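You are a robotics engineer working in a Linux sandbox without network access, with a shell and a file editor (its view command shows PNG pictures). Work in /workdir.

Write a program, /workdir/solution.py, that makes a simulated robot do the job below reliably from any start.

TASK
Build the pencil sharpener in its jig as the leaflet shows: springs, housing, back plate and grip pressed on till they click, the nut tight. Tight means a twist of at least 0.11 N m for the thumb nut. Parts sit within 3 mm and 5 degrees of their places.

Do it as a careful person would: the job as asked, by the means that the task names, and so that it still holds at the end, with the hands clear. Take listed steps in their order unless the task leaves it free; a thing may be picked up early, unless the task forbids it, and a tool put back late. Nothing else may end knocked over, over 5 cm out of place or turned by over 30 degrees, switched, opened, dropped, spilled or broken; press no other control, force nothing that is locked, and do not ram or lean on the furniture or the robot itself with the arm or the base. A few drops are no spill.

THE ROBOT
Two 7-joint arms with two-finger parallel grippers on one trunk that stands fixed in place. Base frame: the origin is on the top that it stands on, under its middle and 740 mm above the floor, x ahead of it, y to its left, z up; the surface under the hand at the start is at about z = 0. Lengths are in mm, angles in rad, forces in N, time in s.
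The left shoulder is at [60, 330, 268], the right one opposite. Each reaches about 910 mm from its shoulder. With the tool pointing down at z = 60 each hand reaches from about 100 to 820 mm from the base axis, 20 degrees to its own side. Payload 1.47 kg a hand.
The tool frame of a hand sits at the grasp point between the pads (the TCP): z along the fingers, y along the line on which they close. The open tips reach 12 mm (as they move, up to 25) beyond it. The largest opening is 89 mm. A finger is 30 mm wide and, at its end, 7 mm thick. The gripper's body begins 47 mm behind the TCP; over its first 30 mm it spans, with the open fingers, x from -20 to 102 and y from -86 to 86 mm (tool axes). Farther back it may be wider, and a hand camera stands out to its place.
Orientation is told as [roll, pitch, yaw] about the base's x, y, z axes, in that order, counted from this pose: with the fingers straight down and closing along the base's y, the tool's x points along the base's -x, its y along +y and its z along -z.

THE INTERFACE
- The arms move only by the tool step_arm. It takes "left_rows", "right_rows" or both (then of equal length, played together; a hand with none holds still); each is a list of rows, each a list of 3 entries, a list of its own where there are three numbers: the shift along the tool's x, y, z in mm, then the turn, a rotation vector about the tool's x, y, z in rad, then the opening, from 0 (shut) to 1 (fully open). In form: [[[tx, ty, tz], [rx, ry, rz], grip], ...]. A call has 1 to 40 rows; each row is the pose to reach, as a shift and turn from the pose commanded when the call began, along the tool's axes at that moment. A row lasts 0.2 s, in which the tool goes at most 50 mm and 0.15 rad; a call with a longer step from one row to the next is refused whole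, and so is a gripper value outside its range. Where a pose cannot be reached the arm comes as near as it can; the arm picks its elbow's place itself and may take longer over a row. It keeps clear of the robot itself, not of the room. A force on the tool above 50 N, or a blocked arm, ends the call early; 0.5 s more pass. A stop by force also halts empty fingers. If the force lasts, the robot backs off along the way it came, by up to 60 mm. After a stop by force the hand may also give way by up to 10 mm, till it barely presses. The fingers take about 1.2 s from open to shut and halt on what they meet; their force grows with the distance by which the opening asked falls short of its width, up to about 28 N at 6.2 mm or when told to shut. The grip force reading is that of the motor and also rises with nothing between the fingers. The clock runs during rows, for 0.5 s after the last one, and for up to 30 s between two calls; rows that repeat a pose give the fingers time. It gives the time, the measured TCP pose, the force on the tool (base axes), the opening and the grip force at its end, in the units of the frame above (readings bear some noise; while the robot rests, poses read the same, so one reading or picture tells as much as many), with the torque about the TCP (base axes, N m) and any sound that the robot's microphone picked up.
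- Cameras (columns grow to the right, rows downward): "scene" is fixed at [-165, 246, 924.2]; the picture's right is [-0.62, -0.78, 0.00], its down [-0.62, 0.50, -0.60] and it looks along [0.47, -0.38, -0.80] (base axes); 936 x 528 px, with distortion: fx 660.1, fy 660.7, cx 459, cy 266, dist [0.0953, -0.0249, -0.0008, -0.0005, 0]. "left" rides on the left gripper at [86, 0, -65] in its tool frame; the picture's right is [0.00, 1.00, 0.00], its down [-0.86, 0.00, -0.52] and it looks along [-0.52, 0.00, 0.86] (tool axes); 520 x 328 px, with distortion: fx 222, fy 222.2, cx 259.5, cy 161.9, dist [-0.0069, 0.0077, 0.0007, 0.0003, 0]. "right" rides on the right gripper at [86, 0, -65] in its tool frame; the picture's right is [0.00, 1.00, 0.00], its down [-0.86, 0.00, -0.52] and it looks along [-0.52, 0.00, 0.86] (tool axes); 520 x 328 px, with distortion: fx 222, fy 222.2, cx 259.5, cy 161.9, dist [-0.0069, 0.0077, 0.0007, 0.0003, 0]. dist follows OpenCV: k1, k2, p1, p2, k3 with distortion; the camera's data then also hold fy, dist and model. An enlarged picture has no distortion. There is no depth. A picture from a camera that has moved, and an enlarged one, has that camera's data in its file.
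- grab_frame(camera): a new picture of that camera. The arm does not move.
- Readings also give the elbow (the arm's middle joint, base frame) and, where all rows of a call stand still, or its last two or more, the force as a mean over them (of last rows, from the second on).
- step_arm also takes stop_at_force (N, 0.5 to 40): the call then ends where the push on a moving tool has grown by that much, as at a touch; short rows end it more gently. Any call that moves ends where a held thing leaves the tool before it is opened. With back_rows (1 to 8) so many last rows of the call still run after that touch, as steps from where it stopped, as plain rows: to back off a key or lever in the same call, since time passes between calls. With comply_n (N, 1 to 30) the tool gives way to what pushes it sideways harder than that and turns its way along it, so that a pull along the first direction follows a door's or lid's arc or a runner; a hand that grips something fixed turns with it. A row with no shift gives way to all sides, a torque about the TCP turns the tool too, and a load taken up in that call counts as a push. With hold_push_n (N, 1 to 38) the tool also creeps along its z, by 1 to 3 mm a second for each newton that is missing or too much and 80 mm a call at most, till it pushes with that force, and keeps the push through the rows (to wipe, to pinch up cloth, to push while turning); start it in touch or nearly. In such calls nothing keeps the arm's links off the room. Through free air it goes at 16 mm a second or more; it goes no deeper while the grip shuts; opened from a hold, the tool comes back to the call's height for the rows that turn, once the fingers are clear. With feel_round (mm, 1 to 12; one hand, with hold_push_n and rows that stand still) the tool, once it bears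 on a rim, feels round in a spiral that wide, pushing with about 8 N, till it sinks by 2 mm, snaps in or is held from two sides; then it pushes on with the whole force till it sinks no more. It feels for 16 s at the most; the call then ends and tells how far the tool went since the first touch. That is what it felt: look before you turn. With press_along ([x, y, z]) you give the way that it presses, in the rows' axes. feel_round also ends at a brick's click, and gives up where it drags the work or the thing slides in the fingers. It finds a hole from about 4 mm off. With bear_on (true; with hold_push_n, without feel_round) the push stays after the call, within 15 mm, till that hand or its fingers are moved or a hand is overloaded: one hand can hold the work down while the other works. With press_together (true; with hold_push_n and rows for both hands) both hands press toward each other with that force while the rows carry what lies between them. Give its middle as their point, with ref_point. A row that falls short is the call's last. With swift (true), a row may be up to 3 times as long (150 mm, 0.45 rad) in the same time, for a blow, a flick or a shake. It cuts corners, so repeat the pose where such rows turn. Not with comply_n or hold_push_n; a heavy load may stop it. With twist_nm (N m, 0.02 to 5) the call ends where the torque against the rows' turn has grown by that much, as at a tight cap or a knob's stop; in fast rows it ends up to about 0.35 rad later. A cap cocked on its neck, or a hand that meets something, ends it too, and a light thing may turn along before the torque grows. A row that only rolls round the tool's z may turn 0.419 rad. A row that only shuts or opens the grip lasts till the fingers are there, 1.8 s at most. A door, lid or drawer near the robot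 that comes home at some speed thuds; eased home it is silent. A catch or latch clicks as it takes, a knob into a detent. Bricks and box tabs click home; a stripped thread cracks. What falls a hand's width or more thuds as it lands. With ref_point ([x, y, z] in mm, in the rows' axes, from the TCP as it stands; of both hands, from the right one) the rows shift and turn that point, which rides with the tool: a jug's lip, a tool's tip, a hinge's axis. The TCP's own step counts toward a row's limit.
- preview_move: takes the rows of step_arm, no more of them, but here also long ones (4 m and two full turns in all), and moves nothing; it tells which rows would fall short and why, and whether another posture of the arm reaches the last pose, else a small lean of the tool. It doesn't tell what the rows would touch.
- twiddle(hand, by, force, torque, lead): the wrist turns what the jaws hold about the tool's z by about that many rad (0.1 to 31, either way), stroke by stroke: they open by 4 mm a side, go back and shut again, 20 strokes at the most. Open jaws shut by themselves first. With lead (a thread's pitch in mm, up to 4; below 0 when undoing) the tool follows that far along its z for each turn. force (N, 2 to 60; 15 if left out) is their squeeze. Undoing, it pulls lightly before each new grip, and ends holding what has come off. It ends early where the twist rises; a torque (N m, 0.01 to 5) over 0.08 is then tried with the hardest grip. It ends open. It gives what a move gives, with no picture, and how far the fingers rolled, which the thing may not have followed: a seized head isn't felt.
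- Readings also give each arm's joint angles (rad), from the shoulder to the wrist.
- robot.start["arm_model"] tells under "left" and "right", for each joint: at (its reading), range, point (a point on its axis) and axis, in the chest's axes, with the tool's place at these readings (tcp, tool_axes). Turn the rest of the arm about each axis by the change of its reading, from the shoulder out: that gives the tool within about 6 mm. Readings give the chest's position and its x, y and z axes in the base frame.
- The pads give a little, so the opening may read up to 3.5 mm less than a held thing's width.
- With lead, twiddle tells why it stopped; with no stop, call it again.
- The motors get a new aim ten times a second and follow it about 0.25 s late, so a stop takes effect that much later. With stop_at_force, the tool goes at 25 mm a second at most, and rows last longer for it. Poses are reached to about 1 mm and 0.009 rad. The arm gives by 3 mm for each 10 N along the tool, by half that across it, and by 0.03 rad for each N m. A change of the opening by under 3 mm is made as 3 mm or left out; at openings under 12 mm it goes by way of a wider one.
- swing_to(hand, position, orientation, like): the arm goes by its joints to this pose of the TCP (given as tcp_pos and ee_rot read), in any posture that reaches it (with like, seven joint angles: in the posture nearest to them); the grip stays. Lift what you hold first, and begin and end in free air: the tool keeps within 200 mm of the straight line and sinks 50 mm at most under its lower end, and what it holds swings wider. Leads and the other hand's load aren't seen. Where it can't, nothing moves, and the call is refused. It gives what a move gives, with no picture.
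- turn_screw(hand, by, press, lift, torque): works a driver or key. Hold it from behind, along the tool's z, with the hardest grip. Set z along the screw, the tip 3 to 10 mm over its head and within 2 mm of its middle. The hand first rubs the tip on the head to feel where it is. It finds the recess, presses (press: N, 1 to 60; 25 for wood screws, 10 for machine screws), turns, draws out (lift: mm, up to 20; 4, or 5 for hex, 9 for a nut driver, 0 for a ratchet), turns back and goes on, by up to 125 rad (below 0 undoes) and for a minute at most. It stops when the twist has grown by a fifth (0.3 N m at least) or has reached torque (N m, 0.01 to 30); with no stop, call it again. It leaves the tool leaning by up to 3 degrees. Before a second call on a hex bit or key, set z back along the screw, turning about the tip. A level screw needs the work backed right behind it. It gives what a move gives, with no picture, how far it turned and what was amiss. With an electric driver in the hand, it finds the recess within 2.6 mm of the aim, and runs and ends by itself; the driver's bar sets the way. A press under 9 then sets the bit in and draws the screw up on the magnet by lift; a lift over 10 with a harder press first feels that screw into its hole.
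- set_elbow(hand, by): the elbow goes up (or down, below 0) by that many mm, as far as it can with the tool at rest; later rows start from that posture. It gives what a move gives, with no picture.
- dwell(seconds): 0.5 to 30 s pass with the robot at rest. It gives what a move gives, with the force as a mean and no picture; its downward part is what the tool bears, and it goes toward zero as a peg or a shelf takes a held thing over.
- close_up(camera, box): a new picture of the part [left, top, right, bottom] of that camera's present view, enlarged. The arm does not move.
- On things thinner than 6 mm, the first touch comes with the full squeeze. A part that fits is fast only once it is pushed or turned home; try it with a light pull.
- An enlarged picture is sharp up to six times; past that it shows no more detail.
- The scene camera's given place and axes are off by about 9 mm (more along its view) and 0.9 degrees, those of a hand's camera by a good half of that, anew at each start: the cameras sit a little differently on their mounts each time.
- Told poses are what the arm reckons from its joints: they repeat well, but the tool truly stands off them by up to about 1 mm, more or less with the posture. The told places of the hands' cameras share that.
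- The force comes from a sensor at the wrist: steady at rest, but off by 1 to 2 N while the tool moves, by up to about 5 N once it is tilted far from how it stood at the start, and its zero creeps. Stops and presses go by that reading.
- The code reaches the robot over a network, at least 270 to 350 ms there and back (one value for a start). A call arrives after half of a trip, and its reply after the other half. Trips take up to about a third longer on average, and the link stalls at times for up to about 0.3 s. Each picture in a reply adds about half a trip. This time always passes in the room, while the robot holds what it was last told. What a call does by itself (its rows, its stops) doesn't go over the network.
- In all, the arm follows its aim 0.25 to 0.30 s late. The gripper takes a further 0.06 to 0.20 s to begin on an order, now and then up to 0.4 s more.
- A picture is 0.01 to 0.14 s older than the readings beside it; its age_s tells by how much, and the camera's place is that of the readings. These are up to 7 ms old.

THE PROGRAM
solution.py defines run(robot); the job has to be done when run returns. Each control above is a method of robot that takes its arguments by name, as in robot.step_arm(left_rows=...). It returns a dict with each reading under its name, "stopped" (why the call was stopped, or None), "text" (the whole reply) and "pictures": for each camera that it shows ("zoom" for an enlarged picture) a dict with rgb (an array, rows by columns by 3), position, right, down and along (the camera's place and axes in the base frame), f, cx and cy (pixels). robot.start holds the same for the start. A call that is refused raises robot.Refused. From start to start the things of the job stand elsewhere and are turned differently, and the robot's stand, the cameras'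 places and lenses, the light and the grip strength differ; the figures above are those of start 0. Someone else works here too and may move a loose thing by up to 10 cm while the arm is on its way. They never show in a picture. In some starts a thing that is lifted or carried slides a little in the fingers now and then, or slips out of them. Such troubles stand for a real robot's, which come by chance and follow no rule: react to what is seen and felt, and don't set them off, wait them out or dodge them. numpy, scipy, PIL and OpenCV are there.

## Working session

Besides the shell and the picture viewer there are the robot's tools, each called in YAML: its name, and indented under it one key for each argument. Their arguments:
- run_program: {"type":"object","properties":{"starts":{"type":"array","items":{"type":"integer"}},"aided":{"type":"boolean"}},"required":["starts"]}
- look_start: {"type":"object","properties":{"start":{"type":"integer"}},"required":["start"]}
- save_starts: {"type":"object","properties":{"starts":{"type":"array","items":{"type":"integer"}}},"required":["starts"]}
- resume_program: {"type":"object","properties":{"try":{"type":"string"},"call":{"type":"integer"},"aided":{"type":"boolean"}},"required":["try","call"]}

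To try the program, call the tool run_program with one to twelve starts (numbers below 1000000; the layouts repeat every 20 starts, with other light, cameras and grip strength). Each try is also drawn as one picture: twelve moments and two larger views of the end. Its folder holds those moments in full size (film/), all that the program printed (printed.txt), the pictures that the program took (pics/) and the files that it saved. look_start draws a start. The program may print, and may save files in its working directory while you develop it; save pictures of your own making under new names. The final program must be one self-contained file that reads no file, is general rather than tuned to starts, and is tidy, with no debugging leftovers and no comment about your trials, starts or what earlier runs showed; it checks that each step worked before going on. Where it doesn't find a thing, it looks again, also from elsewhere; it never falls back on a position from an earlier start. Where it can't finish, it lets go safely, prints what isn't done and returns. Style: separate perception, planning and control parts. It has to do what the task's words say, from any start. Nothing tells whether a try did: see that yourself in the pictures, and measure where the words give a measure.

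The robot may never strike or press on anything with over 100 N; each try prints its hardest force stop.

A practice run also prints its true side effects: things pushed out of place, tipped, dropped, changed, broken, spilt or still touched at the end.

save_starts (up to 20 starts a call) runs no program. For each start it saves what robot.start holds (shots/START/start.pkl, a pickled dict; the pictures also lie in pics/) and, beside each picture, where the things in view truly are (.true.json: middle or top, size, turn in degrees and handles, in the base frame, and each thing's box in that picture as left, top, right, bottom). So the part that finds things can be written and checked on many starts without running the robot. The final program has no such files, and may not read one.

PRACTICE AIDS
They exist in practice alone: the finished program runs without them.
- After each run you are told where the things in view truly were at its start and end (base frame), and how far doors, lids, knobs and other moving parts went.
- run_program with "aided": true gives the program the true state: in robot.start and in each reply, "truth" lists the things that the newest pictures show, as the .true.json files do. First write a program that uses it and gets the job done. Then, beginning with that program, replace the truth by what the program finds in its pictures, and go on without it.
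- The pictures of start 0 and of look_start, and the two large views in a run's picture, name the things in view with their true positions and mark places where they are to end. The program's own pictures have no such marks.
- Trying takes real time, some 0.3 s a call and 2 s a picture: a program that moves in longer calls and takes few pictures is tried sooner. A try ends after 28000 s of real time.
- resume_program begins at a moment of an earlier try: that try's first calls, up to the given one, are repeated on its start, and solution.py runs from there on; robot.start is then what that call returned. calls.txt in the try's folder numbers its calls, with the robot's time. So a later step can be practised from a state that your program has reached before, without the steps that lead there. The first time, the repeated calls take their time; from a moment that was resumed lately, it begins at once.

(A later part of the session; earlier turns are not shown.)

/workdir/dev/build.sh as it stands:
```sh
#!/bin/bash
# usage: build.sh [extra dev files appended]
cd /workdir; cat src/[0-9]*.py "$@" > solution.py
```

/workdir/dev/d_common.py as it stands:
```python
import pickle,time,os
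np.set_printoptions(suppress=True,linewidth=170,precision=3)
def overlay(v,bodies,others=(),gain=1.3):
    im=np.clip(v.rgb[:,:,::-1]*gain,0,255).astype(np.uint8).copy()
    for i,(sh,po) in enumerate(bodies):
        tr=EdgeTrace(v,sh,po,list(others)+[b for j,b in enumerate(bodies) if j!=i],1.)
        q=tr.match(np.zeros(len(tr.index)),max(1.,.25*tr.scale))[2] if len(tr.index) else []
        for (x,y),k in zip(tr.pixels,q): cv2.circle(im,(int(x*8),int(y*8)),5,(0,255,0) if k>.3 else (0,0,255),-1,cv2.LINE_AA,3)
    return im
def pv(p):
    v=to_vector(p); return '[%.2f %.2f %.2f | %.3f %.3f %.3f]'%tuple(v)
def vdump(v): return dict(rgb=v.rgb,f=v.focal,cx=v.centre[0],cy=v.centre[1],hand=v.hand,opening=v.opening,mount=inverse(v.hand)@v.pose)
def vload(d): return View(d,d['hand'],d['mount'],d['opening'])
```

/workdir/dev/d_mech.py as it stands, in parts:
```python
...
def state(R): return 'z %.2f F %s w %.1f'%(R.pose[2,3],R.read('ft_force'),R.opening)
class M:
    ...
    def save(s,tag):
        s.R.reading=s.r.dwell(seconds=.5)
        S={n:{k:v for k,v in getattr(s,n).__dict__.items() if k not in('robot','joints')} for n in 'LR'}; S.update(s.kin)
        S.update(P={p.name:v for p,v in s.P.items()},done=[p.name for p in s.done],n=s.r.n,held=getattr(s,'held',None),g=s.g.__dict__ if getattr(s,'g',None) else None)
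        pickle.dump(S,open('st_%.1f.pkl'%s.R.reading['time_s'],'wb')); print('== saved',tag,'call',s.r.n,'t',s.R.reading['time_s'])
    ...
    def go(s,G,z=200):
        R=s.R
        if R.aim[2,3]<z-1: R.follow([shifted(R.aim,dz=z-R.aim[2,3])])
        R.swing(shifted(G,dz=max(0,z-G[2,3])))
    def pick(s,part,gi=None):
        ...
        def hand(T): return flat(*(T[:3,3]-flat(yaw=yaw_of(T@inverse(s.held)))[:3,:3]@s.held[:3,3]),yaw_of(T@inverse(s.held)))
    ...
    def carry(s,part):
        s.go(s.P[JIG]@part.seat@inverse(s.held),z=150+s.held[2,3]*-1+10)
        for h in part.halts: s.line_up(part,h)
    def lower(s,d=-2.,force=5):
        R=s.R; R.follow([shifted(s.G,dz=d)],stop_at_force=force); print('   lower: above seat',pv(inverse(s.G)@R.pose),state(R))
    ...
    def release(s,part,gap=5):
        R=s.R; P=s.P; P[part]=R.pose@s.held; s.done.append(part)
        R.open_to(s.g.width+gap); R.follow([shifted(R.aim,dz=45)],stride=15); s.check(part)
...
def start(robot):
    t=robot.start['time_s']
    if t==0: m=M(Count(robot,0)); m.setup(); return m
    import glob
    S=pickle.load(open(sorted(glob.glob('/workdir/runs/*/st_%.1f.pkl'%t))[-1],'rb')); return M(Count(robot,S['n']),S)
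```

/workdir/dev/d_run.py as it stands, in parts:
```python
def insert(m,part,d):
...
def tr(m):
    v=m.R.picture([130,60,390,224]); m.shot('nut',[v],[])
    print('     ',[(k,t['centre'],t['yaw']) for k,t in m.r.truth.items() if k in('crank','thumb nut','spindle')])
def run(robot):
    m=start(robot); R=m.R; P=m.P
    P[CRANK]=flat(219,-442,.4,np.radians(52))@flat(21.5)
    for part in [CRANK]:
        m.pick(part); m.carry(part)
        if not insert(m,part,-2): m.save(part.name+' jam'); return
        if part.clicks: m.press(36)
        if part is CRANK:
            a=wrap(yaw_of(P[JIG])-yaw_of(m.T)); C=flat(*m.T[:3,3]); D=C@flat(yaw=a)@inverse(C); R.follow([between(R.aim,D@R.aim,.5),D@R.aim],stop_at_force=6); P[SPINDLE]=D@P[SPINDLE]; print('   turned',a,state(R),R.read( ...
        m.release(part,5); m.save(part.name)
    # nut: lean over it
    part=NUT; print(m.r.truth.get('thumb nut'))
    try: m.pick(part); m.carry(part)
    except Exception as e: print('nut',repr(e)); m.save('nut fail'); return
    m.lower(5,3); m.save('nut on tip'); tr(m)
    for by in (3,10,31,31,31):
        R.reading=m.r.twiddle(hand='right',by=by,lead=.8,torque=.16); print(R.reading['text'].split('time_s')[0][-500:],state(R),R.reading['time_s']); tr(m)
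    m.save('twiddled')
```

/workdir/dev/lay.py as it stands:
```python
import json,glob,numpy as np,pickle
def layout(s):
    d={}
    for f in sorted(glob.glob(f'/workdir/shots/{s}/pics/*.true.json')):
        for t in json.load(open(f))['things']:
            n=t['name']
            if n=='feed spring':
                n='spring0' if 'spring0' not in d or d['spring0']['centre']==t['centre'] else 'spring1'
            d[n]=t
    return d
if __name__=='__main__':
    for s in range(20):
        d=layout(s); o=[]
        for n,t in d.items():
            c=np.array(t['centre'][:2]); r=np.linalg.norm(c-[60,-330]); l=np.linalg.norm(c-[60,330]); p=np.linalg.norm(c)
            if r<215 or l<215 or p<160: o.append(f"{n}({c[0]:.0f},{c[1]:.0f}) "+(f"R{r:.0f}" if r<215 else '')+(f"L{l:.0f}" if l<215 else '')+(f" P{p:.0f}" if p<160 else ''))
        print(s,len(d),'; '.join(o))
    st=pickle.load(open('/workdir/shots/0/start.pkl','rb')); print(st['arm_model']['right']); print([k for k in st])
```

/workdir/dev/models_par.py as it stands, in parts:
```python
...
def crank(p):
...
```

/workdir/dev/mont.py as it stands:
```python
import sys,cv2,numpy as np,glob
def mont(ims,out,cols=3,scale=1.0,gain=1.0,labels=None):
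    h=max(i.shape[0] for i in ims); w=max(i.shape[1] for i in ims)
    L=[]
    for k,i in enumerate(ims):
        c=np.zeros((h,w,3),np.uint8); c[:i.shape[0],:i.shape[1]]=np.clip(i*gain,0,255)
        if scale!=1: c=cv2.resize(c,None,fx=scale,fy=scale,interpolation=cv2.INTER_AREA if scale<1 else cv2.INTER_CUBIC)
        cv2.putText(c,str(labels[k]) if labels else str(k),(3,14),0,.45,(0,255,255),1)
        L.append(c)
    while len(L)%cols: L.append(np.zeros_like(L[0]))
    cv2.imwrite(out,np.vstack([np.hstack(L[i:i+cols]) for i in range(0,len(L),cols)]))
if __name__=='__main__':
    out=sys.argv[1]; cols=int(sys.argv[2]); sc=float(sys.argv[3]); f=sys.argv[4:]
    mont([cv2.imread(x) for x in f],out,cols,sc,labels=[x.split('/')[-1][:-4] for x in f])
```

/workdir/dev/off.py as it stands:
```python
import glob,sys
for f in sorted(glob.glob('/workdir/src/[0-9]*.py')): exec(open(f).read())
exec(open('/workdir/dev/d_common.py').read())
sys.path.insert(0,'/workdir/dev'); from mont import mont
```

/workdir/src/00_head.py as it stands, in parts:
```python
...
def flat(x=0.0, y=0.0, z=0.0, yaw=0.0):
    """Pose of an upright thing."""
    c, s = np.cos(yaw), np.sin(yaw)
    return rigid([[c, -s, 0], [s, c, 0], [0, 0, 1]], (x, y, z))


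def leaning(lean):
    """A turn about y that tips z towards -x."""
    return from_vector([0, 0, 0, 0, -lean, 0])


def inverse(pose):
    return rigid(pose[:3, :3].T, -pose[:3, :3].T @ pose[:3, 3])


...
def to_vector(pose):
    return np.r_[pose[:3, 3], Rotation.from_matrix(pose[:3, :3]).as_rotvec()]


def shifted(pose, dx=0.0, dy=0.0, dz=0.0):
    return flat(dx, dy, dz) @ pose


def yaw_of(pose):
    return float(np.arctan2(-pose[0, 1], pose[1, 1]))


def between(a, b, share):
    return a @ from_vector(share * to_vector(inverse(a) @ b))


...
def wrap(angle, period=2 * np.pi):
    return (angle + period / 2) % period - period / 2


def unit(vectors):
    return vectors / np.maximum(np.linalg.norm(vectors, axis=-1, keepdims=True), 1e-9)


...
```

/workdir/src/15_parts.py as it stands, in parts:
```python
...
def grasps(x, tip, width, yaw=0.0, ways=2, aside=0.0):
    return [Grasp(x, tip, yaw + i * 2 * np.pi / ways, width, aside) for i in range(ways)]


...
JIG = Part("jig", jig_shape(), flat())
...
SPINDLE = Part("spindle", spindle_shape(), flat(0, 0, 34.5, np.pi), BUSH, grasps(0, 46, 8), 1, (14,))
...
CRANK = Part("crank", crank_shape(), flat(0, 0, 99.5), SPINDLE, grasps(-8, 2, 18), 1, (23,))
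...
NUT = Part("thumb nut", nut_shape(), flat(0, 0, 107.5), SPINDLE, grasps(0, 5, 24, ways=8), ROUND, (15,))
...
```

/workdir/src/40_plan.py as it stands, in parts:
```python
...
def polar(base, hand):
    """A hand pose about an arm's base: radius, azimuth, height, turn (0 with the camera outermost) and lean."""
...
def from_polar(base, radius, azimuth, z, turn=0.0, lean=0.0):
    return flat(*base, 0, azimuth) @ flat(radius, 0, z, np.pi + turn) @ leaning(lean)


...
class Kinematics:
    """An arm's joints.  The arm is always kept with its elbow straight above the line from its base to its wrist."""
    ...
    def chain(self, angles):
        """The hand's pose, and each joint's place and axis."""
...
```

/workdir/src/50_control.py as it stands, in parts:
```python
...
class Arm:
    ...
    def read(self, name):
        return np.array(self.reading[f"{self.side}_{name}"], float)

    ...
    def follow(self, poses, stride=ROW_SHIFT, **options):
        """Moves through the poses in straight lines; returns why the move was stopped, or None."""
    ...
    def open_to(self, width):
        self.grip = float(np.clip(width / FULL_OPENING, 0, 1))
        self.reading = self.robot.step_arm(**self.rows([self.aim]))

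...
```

View /workdir/start0/pics/000_scene.png

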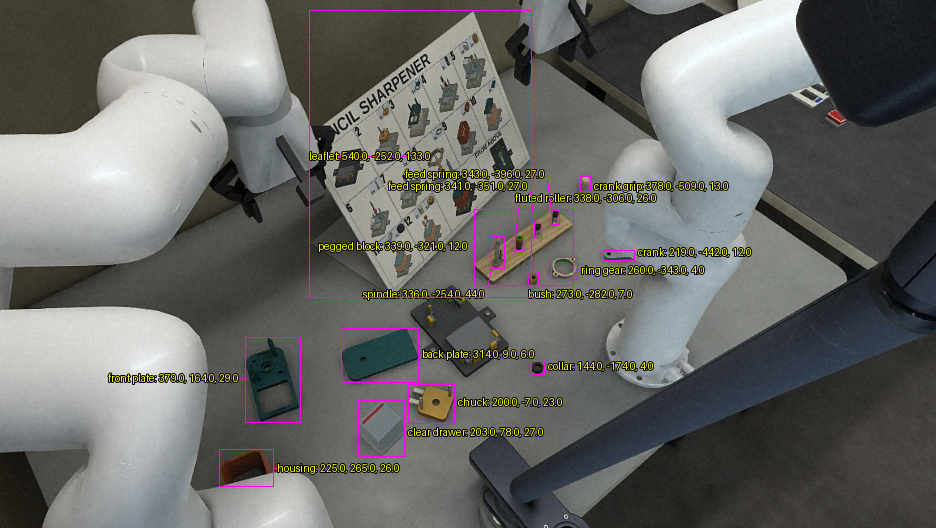

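View /workdir/pics/l3.png

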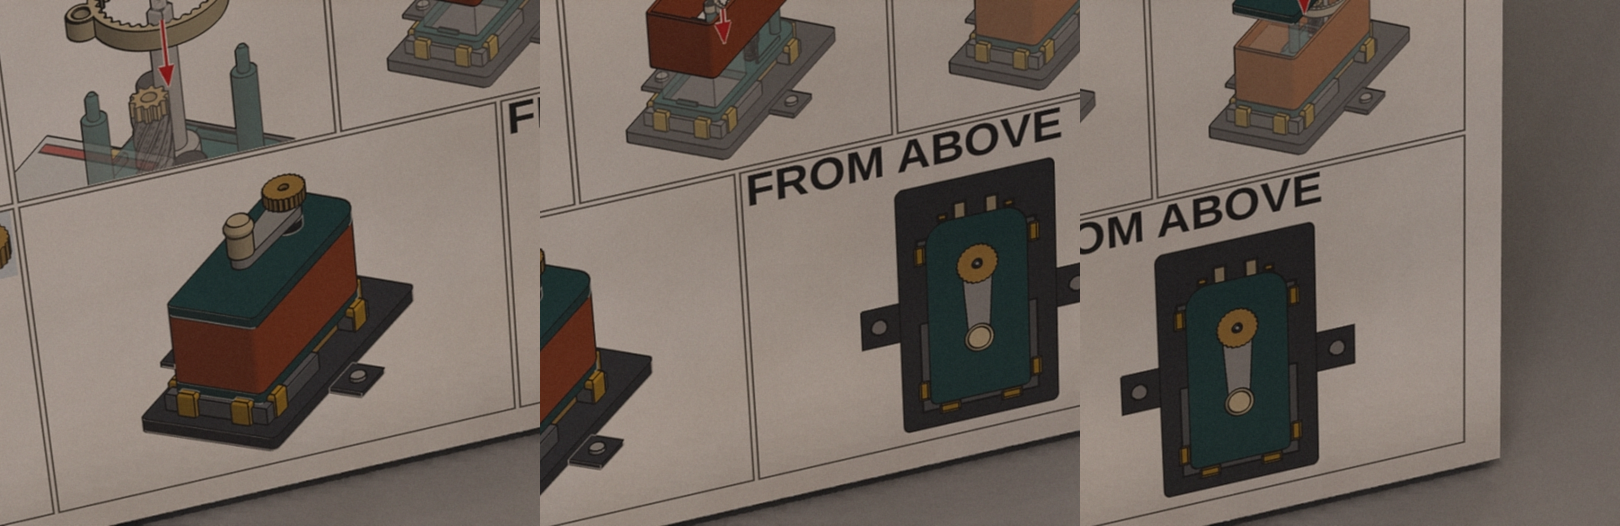

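```bash
cd /workdir; python3 dev/lay.py; cat runs/022_start0/printed.txt | tail -30; ls runs/022_start0 runs
```

```text
0 16 ring gear(260,-343) R200; collar(144,-174) R177; crank(219,-442) R194; housing(225,265) L177
1 16 chuck(134,-44)  P141; bush(162,-162) R197; ring gear(131,-224) R128; clear drawer(129,44)  P136; collar(215,-284) R162
2 16 chuck(138,-131) R214; bush(138,-225) R131; ring gear(216,-411) R176; clear drawer(125,-54)  P136; collar(231,-295) R175; crank(134,-427) R122
3 16 chuck(252,318) L192; bush(144,262) L108; ring gear(48,163) L167; crank(-35,91)  P97; spring1(116,-129) R209; thumb nut(-90,-119)  P149; crank grip(13,-145) R191 P146
4 16 chuck(101,-163) R172; clear drawer(126,-38)  P132; collar(187,-330) R127; crank(111,-435) R117
5 16 bush(110,-104)  P151; ring gear(139,-233) R125; clear drawer(130,78)  P152; collar(219,-269) R170; crank(184,-456) R177; thumb nut(129,-393) R93
6 16 chuck(113,-67)  P131; bush(122,-236) R113; ring gear(161,-436) R146; clear drawer(114,17)  P115; collar(214,-322) R154; crank(72,-426) R97; housing(233,226) L202
7 16 chuck(137,16)  P138; front plate(135,215) L137; ring gear(71,-223) R108; clear drawer(67,123) L207 P140; collar(222,-189) R215; crank(250,-253) R205; crank grip(139,-388) R98
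8 15 front plate(211,184) L210; bush(147,-149) R201; ring gear(137,-243) R116; collar(253,-303) R195
9 16 chuck(125,-40)  P131; bush(124,-271) R87; ring gear(167,-411) R134; collar(193,-294) R138; housing(163,212) L157
10 16 ring gear(167,-366) R113; clear drawer(143,-9)  P143; collar(214,-299) R157; crank grip(237,-351) R178
11 15 chuck(144,-48)  P152; front plate(179,194) L181; bush(113,-161) R177; collar(157,-259) R120
12 16 chuck(95,-82)  P125; bush(102,-201) R136; ring gear(148,-403) R114; collar(135,-285) R87; thumb nut(73,-432) R103; crank grip(159,-502) R198
13 15 ring gear(230,-420) R192; collar(201,-338) R141; crank(121,-447) R132; thumb nut(143,-521) R208
14 16 chuck(129,-24)  P131; ring gear(118,-207) R136; collar(231,-319) R171; housing(268,279) L214
15 15 chuck(134,-144) R200; front plate(150,137) L213; bush(182,-279) R132; clear drawer(139,-38)  P144; collar(145,-241) R123
16 16 chuck(123,-51)  P133; bush(131,-281) R86; ring gear(182,-389) R136; collar(230,-309) R171; crank(76,-482) R153; housing(218,226) L189
17 16 bush(174,-197) R175; ring gear(209,-356) R151; clear drawer(139,50)  P148; collar(228,-292) R172; crank(113,-412) R98; housing(120,167) L174; crank grip(176,-455) R171
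18 16 chuck(117,-83)  P143; bush(94,-225) R110; spindle(269,-304) R211; ring gear(166,-389) R121; clear drawer(113,-5)  P113; collar(151,-329) R91; crank(175,-493) R199; housing(156,220) L146
19 16 collar(136,-237) R120; crank(159,-326) R99; thumb nut(136,-413) R113
{'at': [-1.29311, -0.33318, 0.90583, 2.13628, 0.27629, 1.22732, 2.633], 'range': [[-3.05433, 3.05433], [-2.02458, 2.05949], [-3.05433, 3.05433], [-0.05236, 3.15905], [-3.05433, 3.05433], [-1.65806, 3.10669], [-3.05433, 3.05433]], 'point': [[60.0, -330.0, 0.0], [60.0, -330.0, 0.0], [33.7, -237.8, 276.9], [81.8, -256.0, 287.5], [395.6, -407.2, 242.6], [395.6, -407.2, 242.6], [462.0, -444.4, 145.7]], 'axis': [[0.0, 0.0, 1.0], [0.9617, 0.2742, 0.0], [-0.0897, 0.3145, 0.945], [0.3896, 0.8843, -0.2574], [0.822, -0.4599, -0.336], [0.4881, 0.8728, -0.0005], [0.0005, -0.0009, -1.0]], 'slides': [False, False, False, False, False, False, False], 'tcp': [462.0, -444.5, -4.1], 'tool_axes': [[-1.0, 0.0013, -0.0005], [0.0013, 1.0, -0.0009], [0.0005, -0.0009, -1.0]]}
['stopped', 'text', 'time_s', 'left_tcp_pos', 'left_ee_rot', 'left_ft_force', 'left_ft_torque', 'left_grip_width', 'left_gripper_force', 'left_joint angles', 'left_elbow', 'right_tcp_pos', 'right_ee_rot', 'right_ft_force', 'right_ft_torque', 'right_grip_width', 'right_gripper_force', 'right_joint angles', 'right_elbow', 'chest position', 'chest axes', 'pictures', 'arm_model']
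   base spindle [0.60 -0.90 0.02 | -0.002 -0.005 -0.189] 0.57 172 top [-0.218  0.745]
== saved crank call 371 t 561.5
None
thumb nut look [0.25 0.21 -0.15 | 0.000 -0.000 0.000] 0.76 [('[0.14 0.18 -0.27 | -0.000 -0.000 1.833]', 0.87), ('[4.29 3.50 -0.13 | -0.000 0.000 1.833]', 0.26)]
 at grasp [-0.66 -0.15 22.77 | 0.000 0.002 -0.000] z 52.90 F [-0.7  0.6  0.3] w 37.9
 shut z 53.00 F [-0.6  0.6  0.3] w 0.0 in hand [0.82 -0.04 -22.88 | -0.001 -0.001 -0.001] 0.52
 lifted z 83.40 F [-0.6  0.7 -0.1] w 0.0
 halt 15 held change [0.11 -1.73 0.02 | 0.001 0.002 -0.000] 0.05 286
   jig [-0.00 -0.01 -0.45 | 0.000 -0.000 -0.002] 0.48 2664
   base spindle [0.65 -0.89 0.03 | -0.015 0.009 -0.517] 0.61 40 top [-1.542  0.031]
   arrive 1 [-0.06 -0.22 -0.21 | -0.004 0.002 0.000]
   lower: above seat [-0.06 0.06 4.89 | -0.004 0.002 0.000] z 165.60 F [-0.6  0.8  0.1] w 0.0
== saved nut on tip call 391 t 590.9
      [('spindle', [292.0, -119.0, 77.0], 171.0), ('crank', [273.0, -116.0, 109.0], 171.0), ('thumb nut', [127.0, -483.0, 7.0], -94.0)]
   # 393 twiddle the jaws are shut, and hold nothing {'fingers rolled': 0.0, 'strokes': 0}
 z 165.60 F [-0.5  0.8  0.1] w 0.0 593.9
      [('spindle', [292.0, -119.0, 77.0], 171.0), ('crank', [273.0, -116.0, 109.0], 171.0), ('thumb nut', [127.0, -483.0, 7.0], -94.0)]
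   # 395 twiddle the jaws are shut, and hold nothing {'fingers rolled': 0.0, 'strokes': 0}
 z 165.60 F [-0.5  0.7  0.2] w 0.0 596.9
      [('spindle', [292.0, -119.0, 77.0], 171.0), ('crank', [273.0, -116.0, 109.0], 171.0), ('thumb nut', [127.0, -483.0, 7.0], -94.0)]
   # 397 twiddle the jaws are shut, and hold nothing {'fingers rolled': 0.0, 'strokes': 0}
 z 165.60 F [-0.6  0.7  0.1] w 0.0 599.9
      [('spindle', [292.0, -119.0, 77.0], 171.0), ('crank', [273.0, -116.0, 109.0], 171.0), ('thumb nut', [127.0, -483.0, 7.0], -94.0)]
   # 399 twiddle the jaws are shut, and hold nothing {'fingers rolled': 0.0, 'strokes': 0}
 z 165.60 F [-0.6  0.7  0.3] w 0.0 602.9
      [('spindle', [292.0, -119.0, 77.0], 171.0), ('crank', [273.0, -116.0, 109.0], 171.0), ('thumb nut', [127.0, -483.0, 7.0], -94.0)]
   # 401 twiddle the jaws are shut, and hold nothing {'fingers rolled': 0.0, 'strokes': 0}
 z 165.60 F [-0.5  0.7  0.3] w 0.0 605.9
      [('spindle', [292.0, -119.0, 77.0], 171.0), ('crank', [273.0, -116.0, 109.0], 171.0), ('thumb nut', [127.0, -483.0, 7.0], -94.0)]
== saved twiddled call 403 t 607.9
runs:
002_start0
003_start8
004_start0
005_start10
006_start8
007_start8
008_start8
009_start8
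010_start8
011_start8
012_start10
013_start8
014_start8
015_start0
015_start1
015_start2
015_start3
015_start4
015_start5
015_start6
015_start7
015_start8
015_start9
016_start0
017_start0
018_start0
019_start0
020_start0
021_start0
022_start0

runs/022_start0:
calls.txt
film
film.png
o001_crank_look.png
o002_crank_shut.png
o003_crank_halt.png
o004_crank_halt.png
o005_nut.png
o006_crank_placed.png
o007_crank_placed.png
o008_thumb_nut_look.png
o009_thumb_nut_shut.png
o010_thumb_nut_halt.png
o011_thumb_nut_halt.png
o012_nut.png
o013_nut.png
o014_nut.png
o015_nut.png
o016_nut.png
o017_nut.png
pics
printed.txt
solution.py
st_561.5.pkl
st_590.9.pkl
st_607.9.pkl
v001_crank_look.pkl
v002_crank_shut.pkl
v004_crank_halt.pkl
v005_nut.pkl
v007_crank_placed.pkl
v008_thumb_nut_look.pkl
v009_thumb_nut_shut.pkl
v011_thumb_nut_halt.pkl
v012_nut.pkl
v013_nut.pkl
v014_nut.pkl
v015_nut.pkl
v016_nut.pkl
v017_nut.pkl
```

```bash
cd /workdir; python3 - <<'E'
import re
s=open('dev/d_run.py').read()
s=s[:s.index('def run(robot):')]+'''
def fetch(m,part,lean,r):
    R=m.R; P=m.P; g=part.grasps[0]; p=polar(R.base,P[part]@g.hand()); p[2]+=0; 
    H=from_polar(R.base,*p[:3],0,lean)@flat(0,0,0); H=shifted(H,*(-unit(P[part][:2,3]-R.base)*22*np.sin(lean)))
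    far=polar(R.base,H); far[0]=r; F=from_polar(R.base,*far)
    m.go(from_polar(R.base,r,far[1],200),200); R.open_to(g.width+16)
    R.follow([shifted(F,dz=60),shifted(H,dz=40),H],stop_at_force=6); print('fetch',pv(inverse(H)@R.pose),R.read('joint angles'),R.reading['text'][:200])
    R.open_to(0); print(state(R)); R.follow([shifted(H,dz=30),shifted(F,dz=30)]); R.follow([shifted(F,dz=-1)],stop_at_force=3); R.open_to(g.width+16)
    P[part]=shifted(P[part],*(F[:2,3]-H[:2,3])); R.follow([shifted(F,dz=60),from_polar(R.base,r,far[1],120)])
def run(robot):
    m=start(robot); R=m.R; P=m.P
    if CRANK not in m.done:
        P[CRANK]=flat(219,-442,.4,np.radians(52))@flat(21.5)
        part=CRANK
        m.pick(part); m.carry(part)
        if not insert(m,part,-2): m.save(part.name+' jam'); return
        a=wrap(yaw_of(P[JIG])-yaw_of(m.T)); C=flat(*m.T[:3,3]); D=C@flat(yaw=a+.15*np.sign(a))@inverse(C); E=C@flat(yaw=a)@inverse(C); A=R.aim
        R.follow([between(A,D@A,.5),D@A,E@A],stop_at_force=6); P[SPINDLE]=E@P[SPINDLE]; print('   turned',a,state(R),R.read('ft_torque')); tr(m)
        m.release(part,5); m.save(part.name)
    part=NUT; fetch(m,part,.2,250); m.save('fetched')
    m.pick(part); m.carry(part)
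    m.lower(3,3); m.save('nut on tip'); tr(m)
    for by in (3,10,31,31,31):
        R.reading=m.r.twiddle(hand='right',by=by,lead=.8,torque=.16); print(R.reading['text'].split('time_s')[0][-500:],state(R),R.read('ft_torque'),R.reading['time_s']); tr(m)
    m.save('twiddled')
'''
open('dev/d_run.py','w').write(s)
E
dev/build.sh dev/d_common.py dev/d_mech.py dev/d_run.py
```

```text
(no output)
```

resume_program:
  try: "021_start0"
  call: 345
  aided: true

```text
start 0: the program ran to its end; ended at 868 s after 72 calls; force stops 0; side effects: none; picture: runs/023_start0/film.png
truly, at the start (base frame, mm): chuck middle [200.0, -7.0, 23.0], turned -58.0 degrees; front plate middle [379.0, 164.0, 29.0], turned -106.0 degrees; bush middle [273.0, -282.0, 7.0], turned -95.0 degrees; spindle middle [336.0, -254.0, 44.0], turned -87.0 degrees; fluted roller middle [338.0, -306.0, 26.0], turned -87.0 degrees; ring gear middle [260.0, -343.0, 4.0], turned -83.0 degrees; clear drawer middle [203.0, 78.0, 27.0], turned -80.0 degrees; collar middle [144.0, -174.0, 4.0], turned -107.0 degrees; crank middle [219.0, -442.0, 12.0], turned -128.0 degrees; feed spring middle [341.0, -351.0, 27.0], turned -87.0 degrees; feed spring middle [343.0, -396.0, 27.0], turned -87.0 degrees; housing middle [225.0, 265.0, 26.0], turned -102.0 degrees; back plate middle [314.0, 9.0, 6.0], turned -16.0 degrees; crank grip middle [378.0, -509.0, 13.0], turned -99.0 degrees; leaflet middle [540.0, -252.0, 133.0], turned -76.0 degrees; pegged block middle [339.0, -321.0, 12.0], turned -87.0 degrees
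truly, at the end (base frame, mm): front plate middle [271.0, -120.0, 52.0], turned -90.0 degrees; spindle middle [297.0, -125.0, 77.0], turned -93.0 degrees; collar middle [297.0, -121.0, 95.0], turned 148.0 degrees; crank middle [296.0, -144.0, 109.0], turned -93.0 degrees; housing middle [271.0, -120.0, 57.0], turned -90.0 degrees; back plate middle [271.0, -120.0, 86.0], turned -91.0 degrees; thumb nut middle [297.0, -121.0, 119.0], turned -5.0 degrees; pegged block middle [338.0, -321.0, 12.0], turned -87.0 degrees; leaflet middle [540.0, -252.0, 133.0], turned -76.0 degrees
 0.1
lef
z 30.30 F [-0.5  0.7 -0.3] w 22.8
   # 380 step_arm stopped in row 1 (right hand): touch's line, as far along as {}
== saved fetched call 383 t 592.6
thumb nut look [1.29 0.52 -0.13 | 0.000 -0.000 -0.000] 0.77 [('[1.18 0.48 -0.27 | -0.000 -0.000 1.833]', 0.88), ('[5.22 3.99 -0.12 | 0.000 0.000 1.833]', 0.29)]
 at grasp [0.34 -0.20 0.16 | -0.002 -0.004 -0.005] z 30.30 F [-0.4  0.7  0.2] w 39.6
 shut z 30.50 F [-0.5  0.8  0.2] w 22.4 in hand [-0.17 -0.01 -0.39 | -0.000 0.003 -0.000] 0.81
 lifted z 60.40 F [-0.4  0.5  0.1] w 22.4
 halt 15 held change [0.02 -0.07 -0.16 | 0.001 -0.008 0.001] 0.78 212
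   jig [-0.21 -0.11 -0.57 | 0.000 0.000 -0.000] 0.54 2368
   base spindle [0.60 -0.31 0.02 | -0.000 -0.006 -0.424] 0.58 54 top [-0.199  0.192]
   arrive 3 [0.03 -0.50 0.29 | -0.000 0.003 0.001]
   # 404 step_arm stopped in row 1 (right hand): touch's line, as far along as {}
   lower: above seat [0.10 0.70 4.99 | -0.000 0.005 0.003] z 143.20 F [-0.6  1.1  0.4] w 22.4
== saved nut on tip call 405 t 623.8
      [('spindle', [293.0, -120.0, 77.0], 180.0), ('crank', [273.0, -120.0, 109.0], 180.0), ('thumb nut', [296.0, -120.0, 119.0], 23.0)]
   # 407 twiddle None {'fingers rolled': 3.002, 'strokes': 2}
 z 143.30 F [-0.4  0.6  0.2] w 34.4 [-0.09 -0.05  0.01] 632.9
      [('spindle', [300.0, -120.0, 77.0], 7.0), ('crank', [319.0, -118.0, 109.0], 8.0), ('thumb nut', [296.0, -120.0, 119.0], -149.0)]
   # 409 twiddle None {'fingers rolled': 10.001, 'strokes': 5}
 z 144.00 F [-0.5  0.4  0.1] w 34.4 [-0.08 -0.07  0.02] 680.9
      [('spindle', [293.0, -121.0, 77.0], -172.0), ('crank', [273.0, -124.0, 109.0], -172.0), ('thumb nut', [296.0, -121.0, 119.0], -2.0)]
   # 411 twiddle None {'fingers rolled': 18.85, 'strokes': 7}
 z 144.80 F [-0.7  0.2  0.2] w 34.4 [-0.02 -0.11  0.01] 744.5
      [('spindle', [293.0, -124.0, 77.0], -139.0), ('crank', [278.0, -137.0, 109.0], -139.0), ('thumb nut', [295.0, -121.0, 119.0], -3.0)]
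   # 413 twiddle None {'fingers rolled': 15.708, 'strokes': 6}
 z 144.70 F [-0.5  0.1  0. ] w 34.4 [-0.01 -0.09  0.01] 805.1
      [('spindle', [299.0, -117.0, 77.0], 48.0), ('crank', [312.0, -102.0, 109.0], 48.0), ('thumb nut', [297.0, -119.0, 119.0], 176.0)]
   # 415 twiddle None {'fingers rolled': 15.708, 'strokes': 6}
 z 145.10 F [-0.9  0.1  0.4] w 34.4 [-0.02 -0.13  0.01] 865.7
      [('spindle', [297.0, -125.0, 77.0], -93.0), ('crank', [296.0, -144.0, 109.0], -93.0), ('thumb nut', [297.0, -121.0, 119.0], -5.0)]
== saved twiddled call 417 t 867.6
```

```bash
cd /workdir/runs/023_start0; head -20 printed.txt; ls; python3 ../../dev/mont.py /tmp/m.png 3 0.7 o*nut.png o*crank_placed.png
```

```text
crank look [-0.18 0.28 -0.47 | -0.000 -0.000 -0.002] 0.71 [('[0.09 0.26 -0.27 | -0.000 -0.000 -0.002]', 0.78), ('[11.95 0.15 0.71 | -0.000 0.000 0.009]', 0.4)]
 at grasp [-0.23 0.25 -0.39 | -0.002 0.002 0.000] z 26.50 F [-0.5  0.4  0.2] w 32.3
 shut z 26.50 F [-0.6  0.5  0.1] w 18.1 in hand [0.25 -0.09 0.29 | 0.000 -0.001 -0.003] 0.67
 lifted z 56.30 F [-0.4  0.6 -0.3] w 18.1
 halt 23 held change [-0.16 -0.02 -0.26 | -0.002 -0.001 0.000] 0.68 447
   jig [0.31 -0.05 0.25 | -0.000 0.000 0.001] 0.55 2820
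   base spindle [0.52 -0.66 0.02 | -0.001 -0.008 -0.439] 0.65 336 top [-0.003  0.457]
   arrive 3 [0.65 0.57 0.41 | -0.004 0.002 -0.002]
   # 366 step_arm stopped in row 1 (right hand): touch's line, as far along as {}
   lower: above seat [0.18 -0.31 -0.49 | -0.004 0.002 -0.002] z 126.80 F [-0.7  0.6  0.7] w 18.1
   turned 0.43908437264565325 z 126.90 F [-0.4  0.6  0.1] w 18.1 [-0.1  -0.09  0.02]
      [('spindle', [293.0, -119.0, 77.0], 179.0), ('crank', [275.0, -119.0, 112.0], 180.0)]
 placed [-1.31 0.88 -0.88 | -0.006 -0.007 -0.001] 0.6 747 [('spindle', [293.0, -119.0, 77.0], 180.0, 0), ('crank', [274.0, -119.0, 109.0], 180.0, 10)]
   base crank [-0.90 0.86 -0.01 | -0.000 -0.000 -0.002] 0.58 755 top 
   base spindle [0.59 -0.32 0.02 | 0.003 -0.006 -0.114] 0.6 168 top [-0.161  0.499]
== saved crank call 373 t 565.6
fetch [0.61 0.21 -0.20 | -0.007 -0.001 -0.003] [-1.161 -0.51  -0.003  3.147  0.003  0.705 -0.007] time_s: 582.0
left_tcp_pos: [270.0, 265.1, 619.8]
left_ee_rot: [0.003, 0.0, 2.838]
left_ft_force: [0.8, 0.2, 0.5]
calls.txt
film
film.png
o001_crank_look.png
o002_crank_shut.png
o003_crank_halt.png
o004_crank_halt.png
o005_nut.png
o006_crank_placed.png
o007_crank_placed.png
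o008_thumb_nut_look.png
o009_thumb_nut_shut.png
o010_thumb_nut_halt.png
o011_thumb_nut_halt.png
o012_nut.png
o013_nut.png
o014_nut.png
o015_nut.png
o016_nut.png
o017_nut.png
pics
printed.txt
solution.py
st_565.6.pkl
st_592.6.pkl
st_623.8.pkl
st_867.6.pkl
v001_crank_look.pkl
v002_crank_shut.pkl
v004_crank_halt.pkl
v005_nut.pkl
v007_crank_placed.pkl
v008_thumb_nut_look.pkl
v009_thumb_nut_shut.pkl
v011_thumb_nut_halt.pkl
v012_nut.pkl
v013_nut.pkl
v014_nut.pkl
v015_nut.pkl
v016_nut.pkl
v017_nut.pkl
```

View /tmp/m.png

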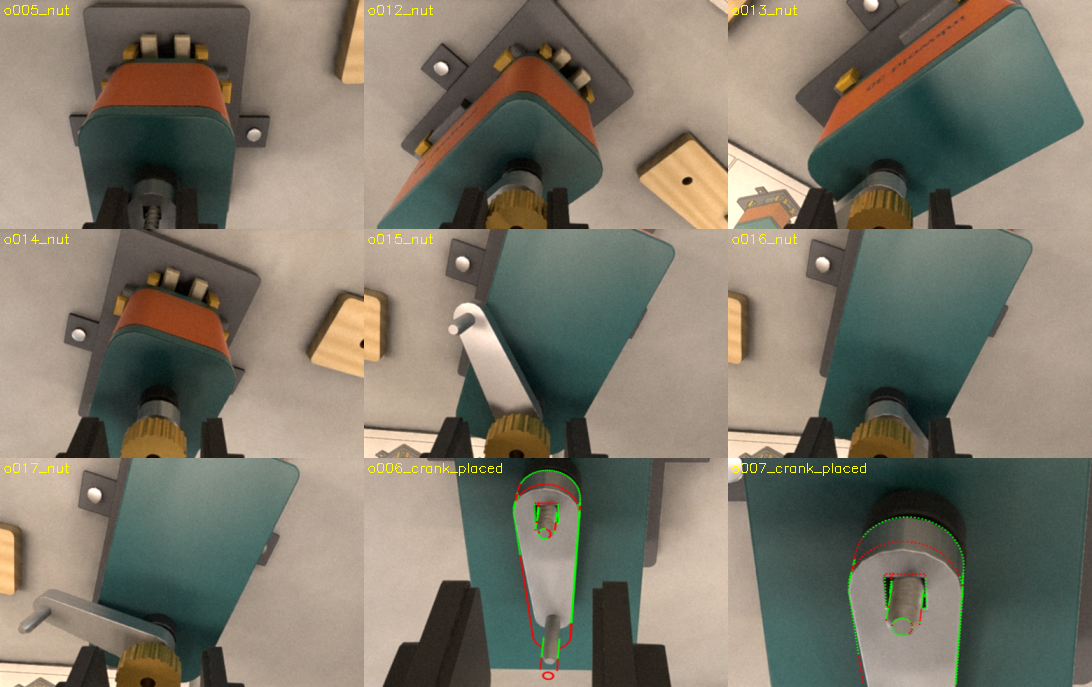

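```bash
cd /workdir; cat > /tmp/a.py <<'E'
exec(open('/workdir/dev/off.py').read())
from lay import layout
for k in range(12,18):
    d=pickle.load(open(f'runs/023_start0/v{k:03d}_nut.pkl','rb')); h=d['views'][0]['hand']; print(k,polar(np.array([60,-330]),h))
for s in range(20):
    d=layout(s); print(s,[(n[:5],[int(v) for v in d[n]['centre'][:2]],int(d[n]['yaw'])) for n in('leaflet','pegged block','housing','front plate','crank grip','thumb nut') if n in d])
print(layout(0)['leaflet'])
E
python3 /tmp/a.py; tail -14 runs/023_start0/calls.txt | cut -c1-250
```

```text
12 [315.814   0.724 143.2     0.06   -0.004]
13 [315.881   0.725 143.3    -2.947  -0.004]
14 [315.947   0.725 144.     -0.38   -0.004]
15 [315.365   0.726 144.8     2.749  -0.004]
16 [316.902   0.727 144.7     2.734  -0.011]
17 [318.106   0.727 145.1     2.725  -0.024]
0 [('leafl', [540, -252], -76), ('pegge', [339, -321], -87), ('housi', [225, 265], -102), ('front', [379, 164], -106), ('crank', [378, -509], -99)]
1 [('leafl', [586, -147], -81), ('pegge', [377, -349], -98), ('housi', [325, 273], -81), ('front', [280, 174], -70), ('crank', [290, -355], -85)]
2 [('leafl', [521, -139], -89), ('housi', [348, 213], -78), ('front', [144, 110], -92), ('crank', [260, -486], -81), ('thumb', [223, -570], -74)]
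3 [('leafl', [535, 36], -142), ('housi', [520, 411], -150), ('front', [505, 284], -137), ('crank', [13, -145], -169), ('thumb', [-90, -119], -143)]
4 [('leafl', [549, -62], -89), ('pegge', [393, -299], -99), ('housi', [319, 247], -76), ('front', [133, 114], -102), ('crank', [181, -537], -123), ('thumb', [340, -441], -126)]
5 [('leafl', [521, -139], -100), ('pegge', [322, -302], -87), ('housi', [295, 292], -114), ('front', [240, 166], -81), ('thumb', [129, -393], -93)]
6 [('leafl', [499, -226], -77), ('housi', [233, 226], -70), ('front', [203, 130], -94), ('crank', [381, -509], -101), ('thumb', [326, -542], -56)]
7 [('leafl', [558, 30], -90), ('pegge', [377, -273], -113), ('housi', [331, 302], -78), ('front', [135, 215], -78), ('crank', [139, -388], -95)]
8 [('leafl', [524, -123], -84), ('pegge', [324, -305], -79), ('housi', [278, 280], -88), ('front', [211, 184], -73), ('crank', [327, -499], -56)]
9 [('leafl', [516, -199], -81), ('housi', [163, 212], -104), ('front', [188, 111], -98), ('crank', [153, -578], -79), ('thumb', [337, -526], -91)]
10 [('leafl', [530, -234], -100), ('housi', [350, 270], -84), ('front', [215, 159], -104), ('crank', [237, -351], -112), ('thumb', [194, -546], -89)]
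11 [('leafl', [568, -11], -77), ('pegge', [371, -377], -88), ('housi', [323, 274], -99), ('front', [179, 194], -85), ('crank', [424, -428], -88)]
12 [('leafl', [489, -76], -95), ('housi', [297, 240], -121), ('front', [197, 123], -73), ('crank', [159, -502], -58), ('thumb', [73, -432], -121)]
13 [('leafl', [580, -42], -80), ('housi', [280, 249], -110), ('front', [363, 146], -90), ('crank', [357, -573], -91), ('thumb', [143, -521], -71)]
14 [('leafl', [528, -58], -98), ('pegge', [337, -340], -76), ('housi', [268, 279], -92), ('front', [129, 113], -96), ('crank', [426, -454], -118), ('thumb', [243, -503], -128)]
15 [('leafl', [541, -64], -81), ('pegge', [347, -372], -93), ('housi', [385, 237], -55), ('front', [150, 137], -73), ('crank', [400, -526], -94)]
16 [('leafl', [534, -263], -87), ('housi', [218, 226], -110), ('front', [201, 112], -98), ('crank', [298, -527], -114), ('thumb', [245, -581], -75)]
17 [('leafl', [545, -203], -107), ('housi', [120, 167], -69), ('front', [291, 199], -75), ('crank', [176, -455], -81), ('thumb', [199, -522], -111)]
18 [('leafl', [462, -237], -101), ('housi', [156, 220], -117), ('front', [169, 103], -83), ('crank', [369, -539], -86), ('thumb', [187, -567], -111)]
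19 [('leafl', [510, -20], -90), ('housi', [314, 252], -84), ('front', [226, 152], -86), ('crank', [229, -465], -127), ('thumb', [136, -413], -83)]
{'name': 'leaflet', 'centre': [540.0, -252.0, 133.0], 'size': [420.0, 193.0, 265.0], 'yaw': -76.0, 'tilt': 0, 'foot_top_z': [0.0, 265.0], 'box': [309, 10, 531, 297]}
404 622.4 s step_arm
405 623.8 s dwell
406 624.2 s close_up
407 632.9 s twiddle
408 633.3 s close_up
409 680.9 s twiddle
410 681.4 s close_up
411 744.5 s twiddle
412 745.0 s close_up
413 805.1 s twiddle
414 805.5 s close_up
415 865.7 s twiddle
416 866.0 s close_up
417 867.6 s dwell
```

View /workdir/runs/023_start0/film.png

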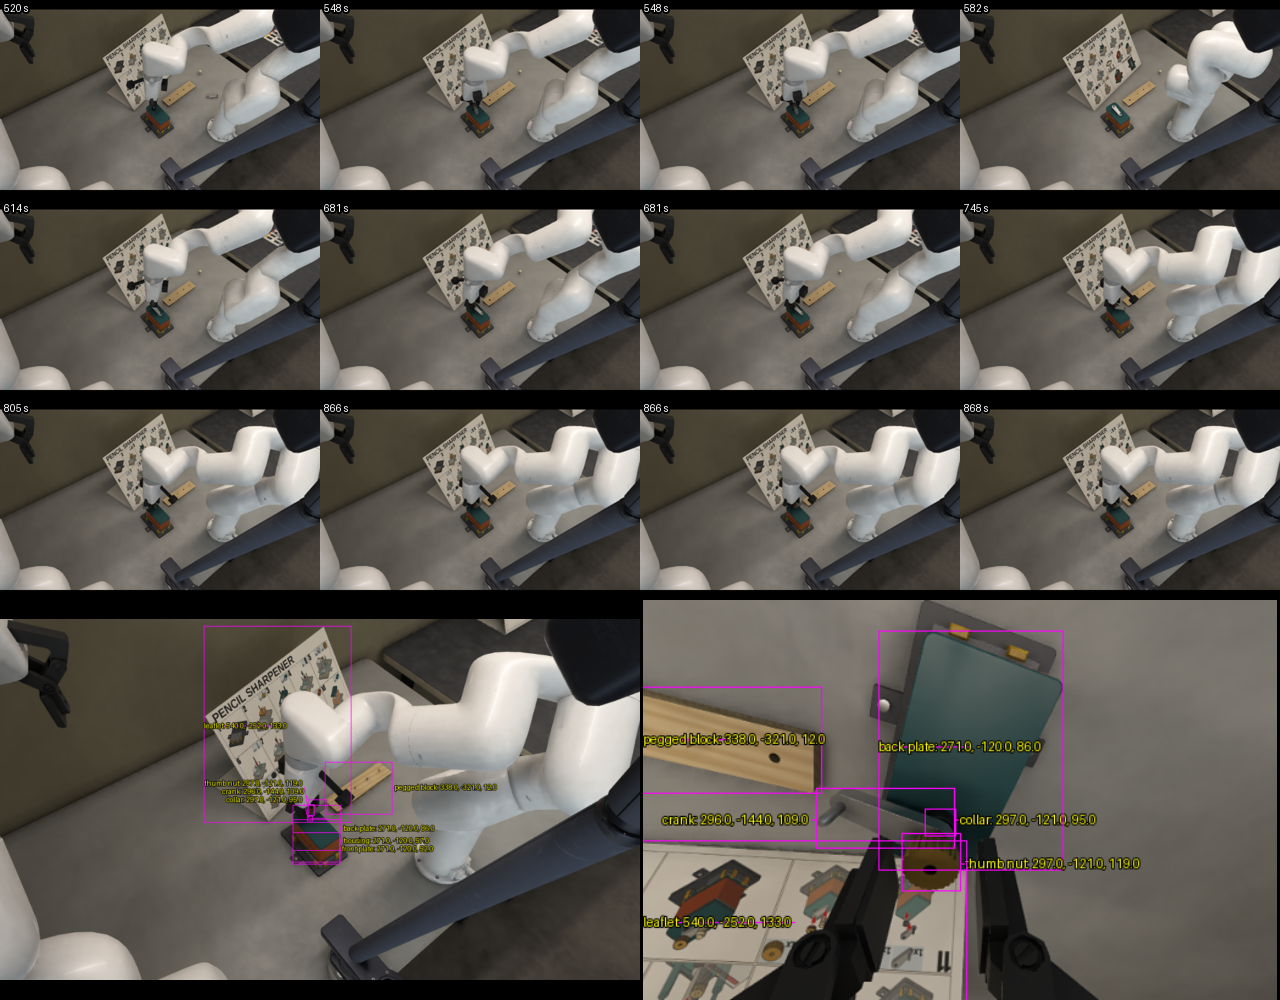

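```bash
cd /workdir
cat > /tmp/a.py <<'E'
exec(open('/workdir/dev/off.py').read())
st=pickle.load(open('/workdir/shots/0/start.pkl','rb'))
K=Kinematics(st['arm_model']['left'],st['chest position'])
def solve(goal,j7):
    self=K
    _, azimuth, _, turn, _ = polar(self.base, goal)
    angles = np.array([azimuth * np.sign(self.axes[0, 2]), 0.0, 0.0, 2.0, 0.0, 1.15, j7])
    for _ in range(60):
        pose, points, axes = self.chain(angles)
        miss = np.r_[goal[:3, 3] - pose[:3, 3], 300 * to_vector(goal @ inverse(pose))[3:]]
        if np.abs(miss).max() < 0.2:
            angles[[4,6]] = wrap(angles[[4,6]]); return angles,points
        jacobian = np.c_[np.cross(axes, pose[:3, 3] - points), 300 * axes][self.FREE].T
        step = jacobian.T @ np.linalg.solve(jacobian @ jacobian.T + 100 * np.eye(6), miss)
        angles[self.FREE] += step / max(1.0, 4 * np.abs(step).max())
    return None,None
for J in (flat(296,-120),flat(270,150,0,-.9)):
  for psi in np.radians([60,80,100,120,140,160,180]):
    for roll in (1,-1):
        G=J@flat(yaw=psi)@flat(40,0,100)@leaning(-.9)@flat(z=24.2,yaw=roll*np.pi/2)
        a,p=solve(G,polar(K.base,J@flat(yaw=psi+roll*np.pi/2))[3])
        print(round(np.degrees(psi)),roll,a,None if a is None else (p[3].round(),p[5].round()))
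E
python3 /tmp/a.py
```

```text
60 1 [ 0.663  0.221  0.     2.293  1.228  0.967 -0.787] (array([151., 259., 542.]), array([359.,  96., 311.]))
60 -1 [0.664 0.221 0.    2.293 1.228 0.967 2.355] (array([151., 259., 542.]), array([359.,  96., 311.]))
80 1 [ 0.794  0.049  0.     2.522  1.645  0.693 -0.812] (array([107., 282., 558.]), array([282., 104., 312.]))
80 -1 [0.794 0.049 0.    2.521 1.644 0.693 2.329] (array([107., 282., 558.]), array([282., 104., 312.]))
100 1 [ 1.    -0.035  0.     2.596  2.286  0.412 -1.013] (array([ 83., 295., 563.]), array([219.,  82., 319.]))
100 -1 [ 1.    -0.035  0.     2.596  2.286  0.412  2.129] (array([ 83., 295., 563.]), array([219.,  82., 319.]))
120 1 [ 1.149  0.196  0.     2.877  0.108 -0.832  1.562] (array([104., 231., 545.]), array([146., 139., 209.]))
120 -1 [ 1.149  0.196  0.     2.877  0.108 -0.832 -1.58 ] (array([104., 231., 545.]), array([146., 139., 209.]))
140 1 [ 1.222 -0.026  0.     2.595 -2.109  0.474 -2.206] (array([ 75., 288., 562.]), array([161.,  52., 316.]))
140 -1 [ 1.222 -0.026  0.     2.595 -2.108  0.473  0.935] (array([ 75., 288., 562.]), array([161.,  52., 316.]))
160 1 [ 1.421  0.084  0.     2.479 -1.533  0.759 -2.342] (array([ 71., 254., 556.]), array([109.,   5., 311.]))
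160 -1 [ 1.421  0.084  0.     2.479 -1.533  0.759  0.799] (array([ 71., 254., 556.]), array([109.,   5., 311.]))
180 1 [ 1.527  0.267  0.     2.225 -1.152  1.029 -2.353] (array([ 66., 202., 537.]), array([ 77., -66., 311.]))
180 -1 [ 1.527  0.267  0.     2.225 -1.152  1.029  0.789] (array([ 66., 202., 537.]), array([ 77., -66., 311.]))
60 1 [ 0.301  0.329  0.     2.08   0.346  1.58  -1.277] (array([198., 287., 528.]), array([472., 202., 325.]))
60 -1 [0.301 0.329 0.    2.081 0.346 1.58  1.865] (array([198., 287., 528.]), array([471., 202., 326.]))
80 1 [ 0.146  0.204  0.     2.269  0.491  1.472 -1.188] (array([170., 314., 544.]), array([440., 274., 324.]))
80 -1 [0.146 0.203 0.    2.269 0.491 1.472 1.953] (array([169., 314., 544.]), array([440., 274., 324.]))
100 1 [ 0.003  0.042  0.     2.491  0.645  1.355 -1.116] (array([125., 330., 559.]), array([384., 329., 322.]))
100 -1 [0.003 0.042 0.    2.491 0.645 1.356 2.025] (array([125., 330., 559.]), array([384., 329., 322.]))
120 1 [-0.121 -0.167  0.     2.735  0.813  1.245 -1.044] (array([ 63., 330., 566.]), array([312., 361., 320.]))
120 -1 [-0.121 -0.167  0.     2.735  0.813  1.245  2.097] (array([ 63., 330., 566.]), array([312., 361., 320.]))
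140 1 [-0.208 -0.467  0.     3.003  0.986  1.152 -0.92 ] (array([-23., 312., 553.]), array([230., 366., 316.]))
140 -1 [-0.208 -0.468  0.     3.003  0.986  1.152  2.222] (array([-23., 312., 553.]), array([230., 366., 316.]))
160 1 [-0.238 -1.17   0.     3.359  1.03   1.144 -0.469] (array([-182.,  271.,  431.]), array([133., 348., 295.]))
160 -1 [-0.238 -1.171  0.     3.359  1.03   1.144  2.673] (array([-182.,  271.,  431.]), array([133., 348., 295.]))
180 1 None None
180 -1 None None
```

```bash
cd /workdir; sed -i 's/leaning(-.9)/leaning(-1.2)/; s/for roll in (1,-1)/for roll in (-1,)/; s/\[60,80,100,120,140,160,180\]/[50,60,70,80,90,100,120,140,150]/' /tmp/a.py; python3 /tmp/a.py
```

```text
50 -1 [0.521 0.487 0.    2.079 1.221 1.354 2.152] (array([219., 239., 502.]), array([437., 113., 258.]))
60 -1 [0.531 0.377 0.    2.259 1.391 1.244 2.108] (array([195., 251., 521.]), array([397., 132., 259.]))
70 -1 [0.563 0.274 0.    2.419 1.594 1.146 2.055] (array([170., 261., 536.]), array([354., 144., 261.]))
80 -1 [0.624 0.179 0.    2.557 1.837 1.055 1.992] (array([144., 269., 547.]), array([312., 149., 263.]))
90 -1 [0.717 0.097 0.    2.666 2.125 0.973 1.914] (array([121., 277., 555.]), array([270., 147., 265.]))
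100 -1 [0.839 0.034 0.    2.742 2.462 0.9   1.815] (array([102., 284., 559.]), array([232., 139., 267.]))
120 -1 [ 1.145  0.612  0.     2.817  0.092 -1.487 -1.543] (array([147., 137., 478.]), array([138., 158., 127.]))
140 -1 [ 1.396  0.06   0.     2.712 -2.3    0.932  1.277] (array([ 72., 261., 557.]), array([106.,  68., 266.]))
150 -1 [ 1.506  0.133  0.     2.619 -1.985  1.01   1.189] (array([ 66., 239., 552.]), array([ 79.,  38., 264.]))
50 -1 [0.344 0.648 0.    1.76  0.312 1.901 1.793] (array([266., 256., 470.]), array([536., 160., 267.]))
60 -1 [0.253 0.595 0.    1.856 0.386 1.842 1.832] (array([261., 278., 481.]), array([530., 208., 267.]))
70 -1 [0.163 0.533 0.    1.964 0.46  1.777 1.861] (array([252., 298., 494.]), array([516., 255., 266.]))
80 -1 [0.075 0.465 0.    2.083 0.534 1.709 1.881] (array([238., 316., 506.]), array([493., 297., 266.]))
90 -1 [-0.011  0.392  0.     2.207  0.61   1.641  1.894] (array([221., 332., 519.]), array([464., 335., 266.]))
100 -1 [-0.096  0.313  0.     2.337  0.687  1.574  1.898] (array([200., 343., 531.]), array([428., 366., 265.]))
120 -1 [-0.262  0.136  0.     2.608  0.854  1.451  1.89 ] (array([149., 354., 551.]), array([346., 407., 266.]))
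140 -1 [-0.42  -0.083  0.     2.893  1.035  1.358  1.876] (array([ 86., 341., 564.]), array([254., 417., 266.]))
150 -1 [-0.497 -0.228  0.     3.044  1.125  1.327  1.886] (array([ 47., 323., 565.]), array([208., 410., 266.]))
```

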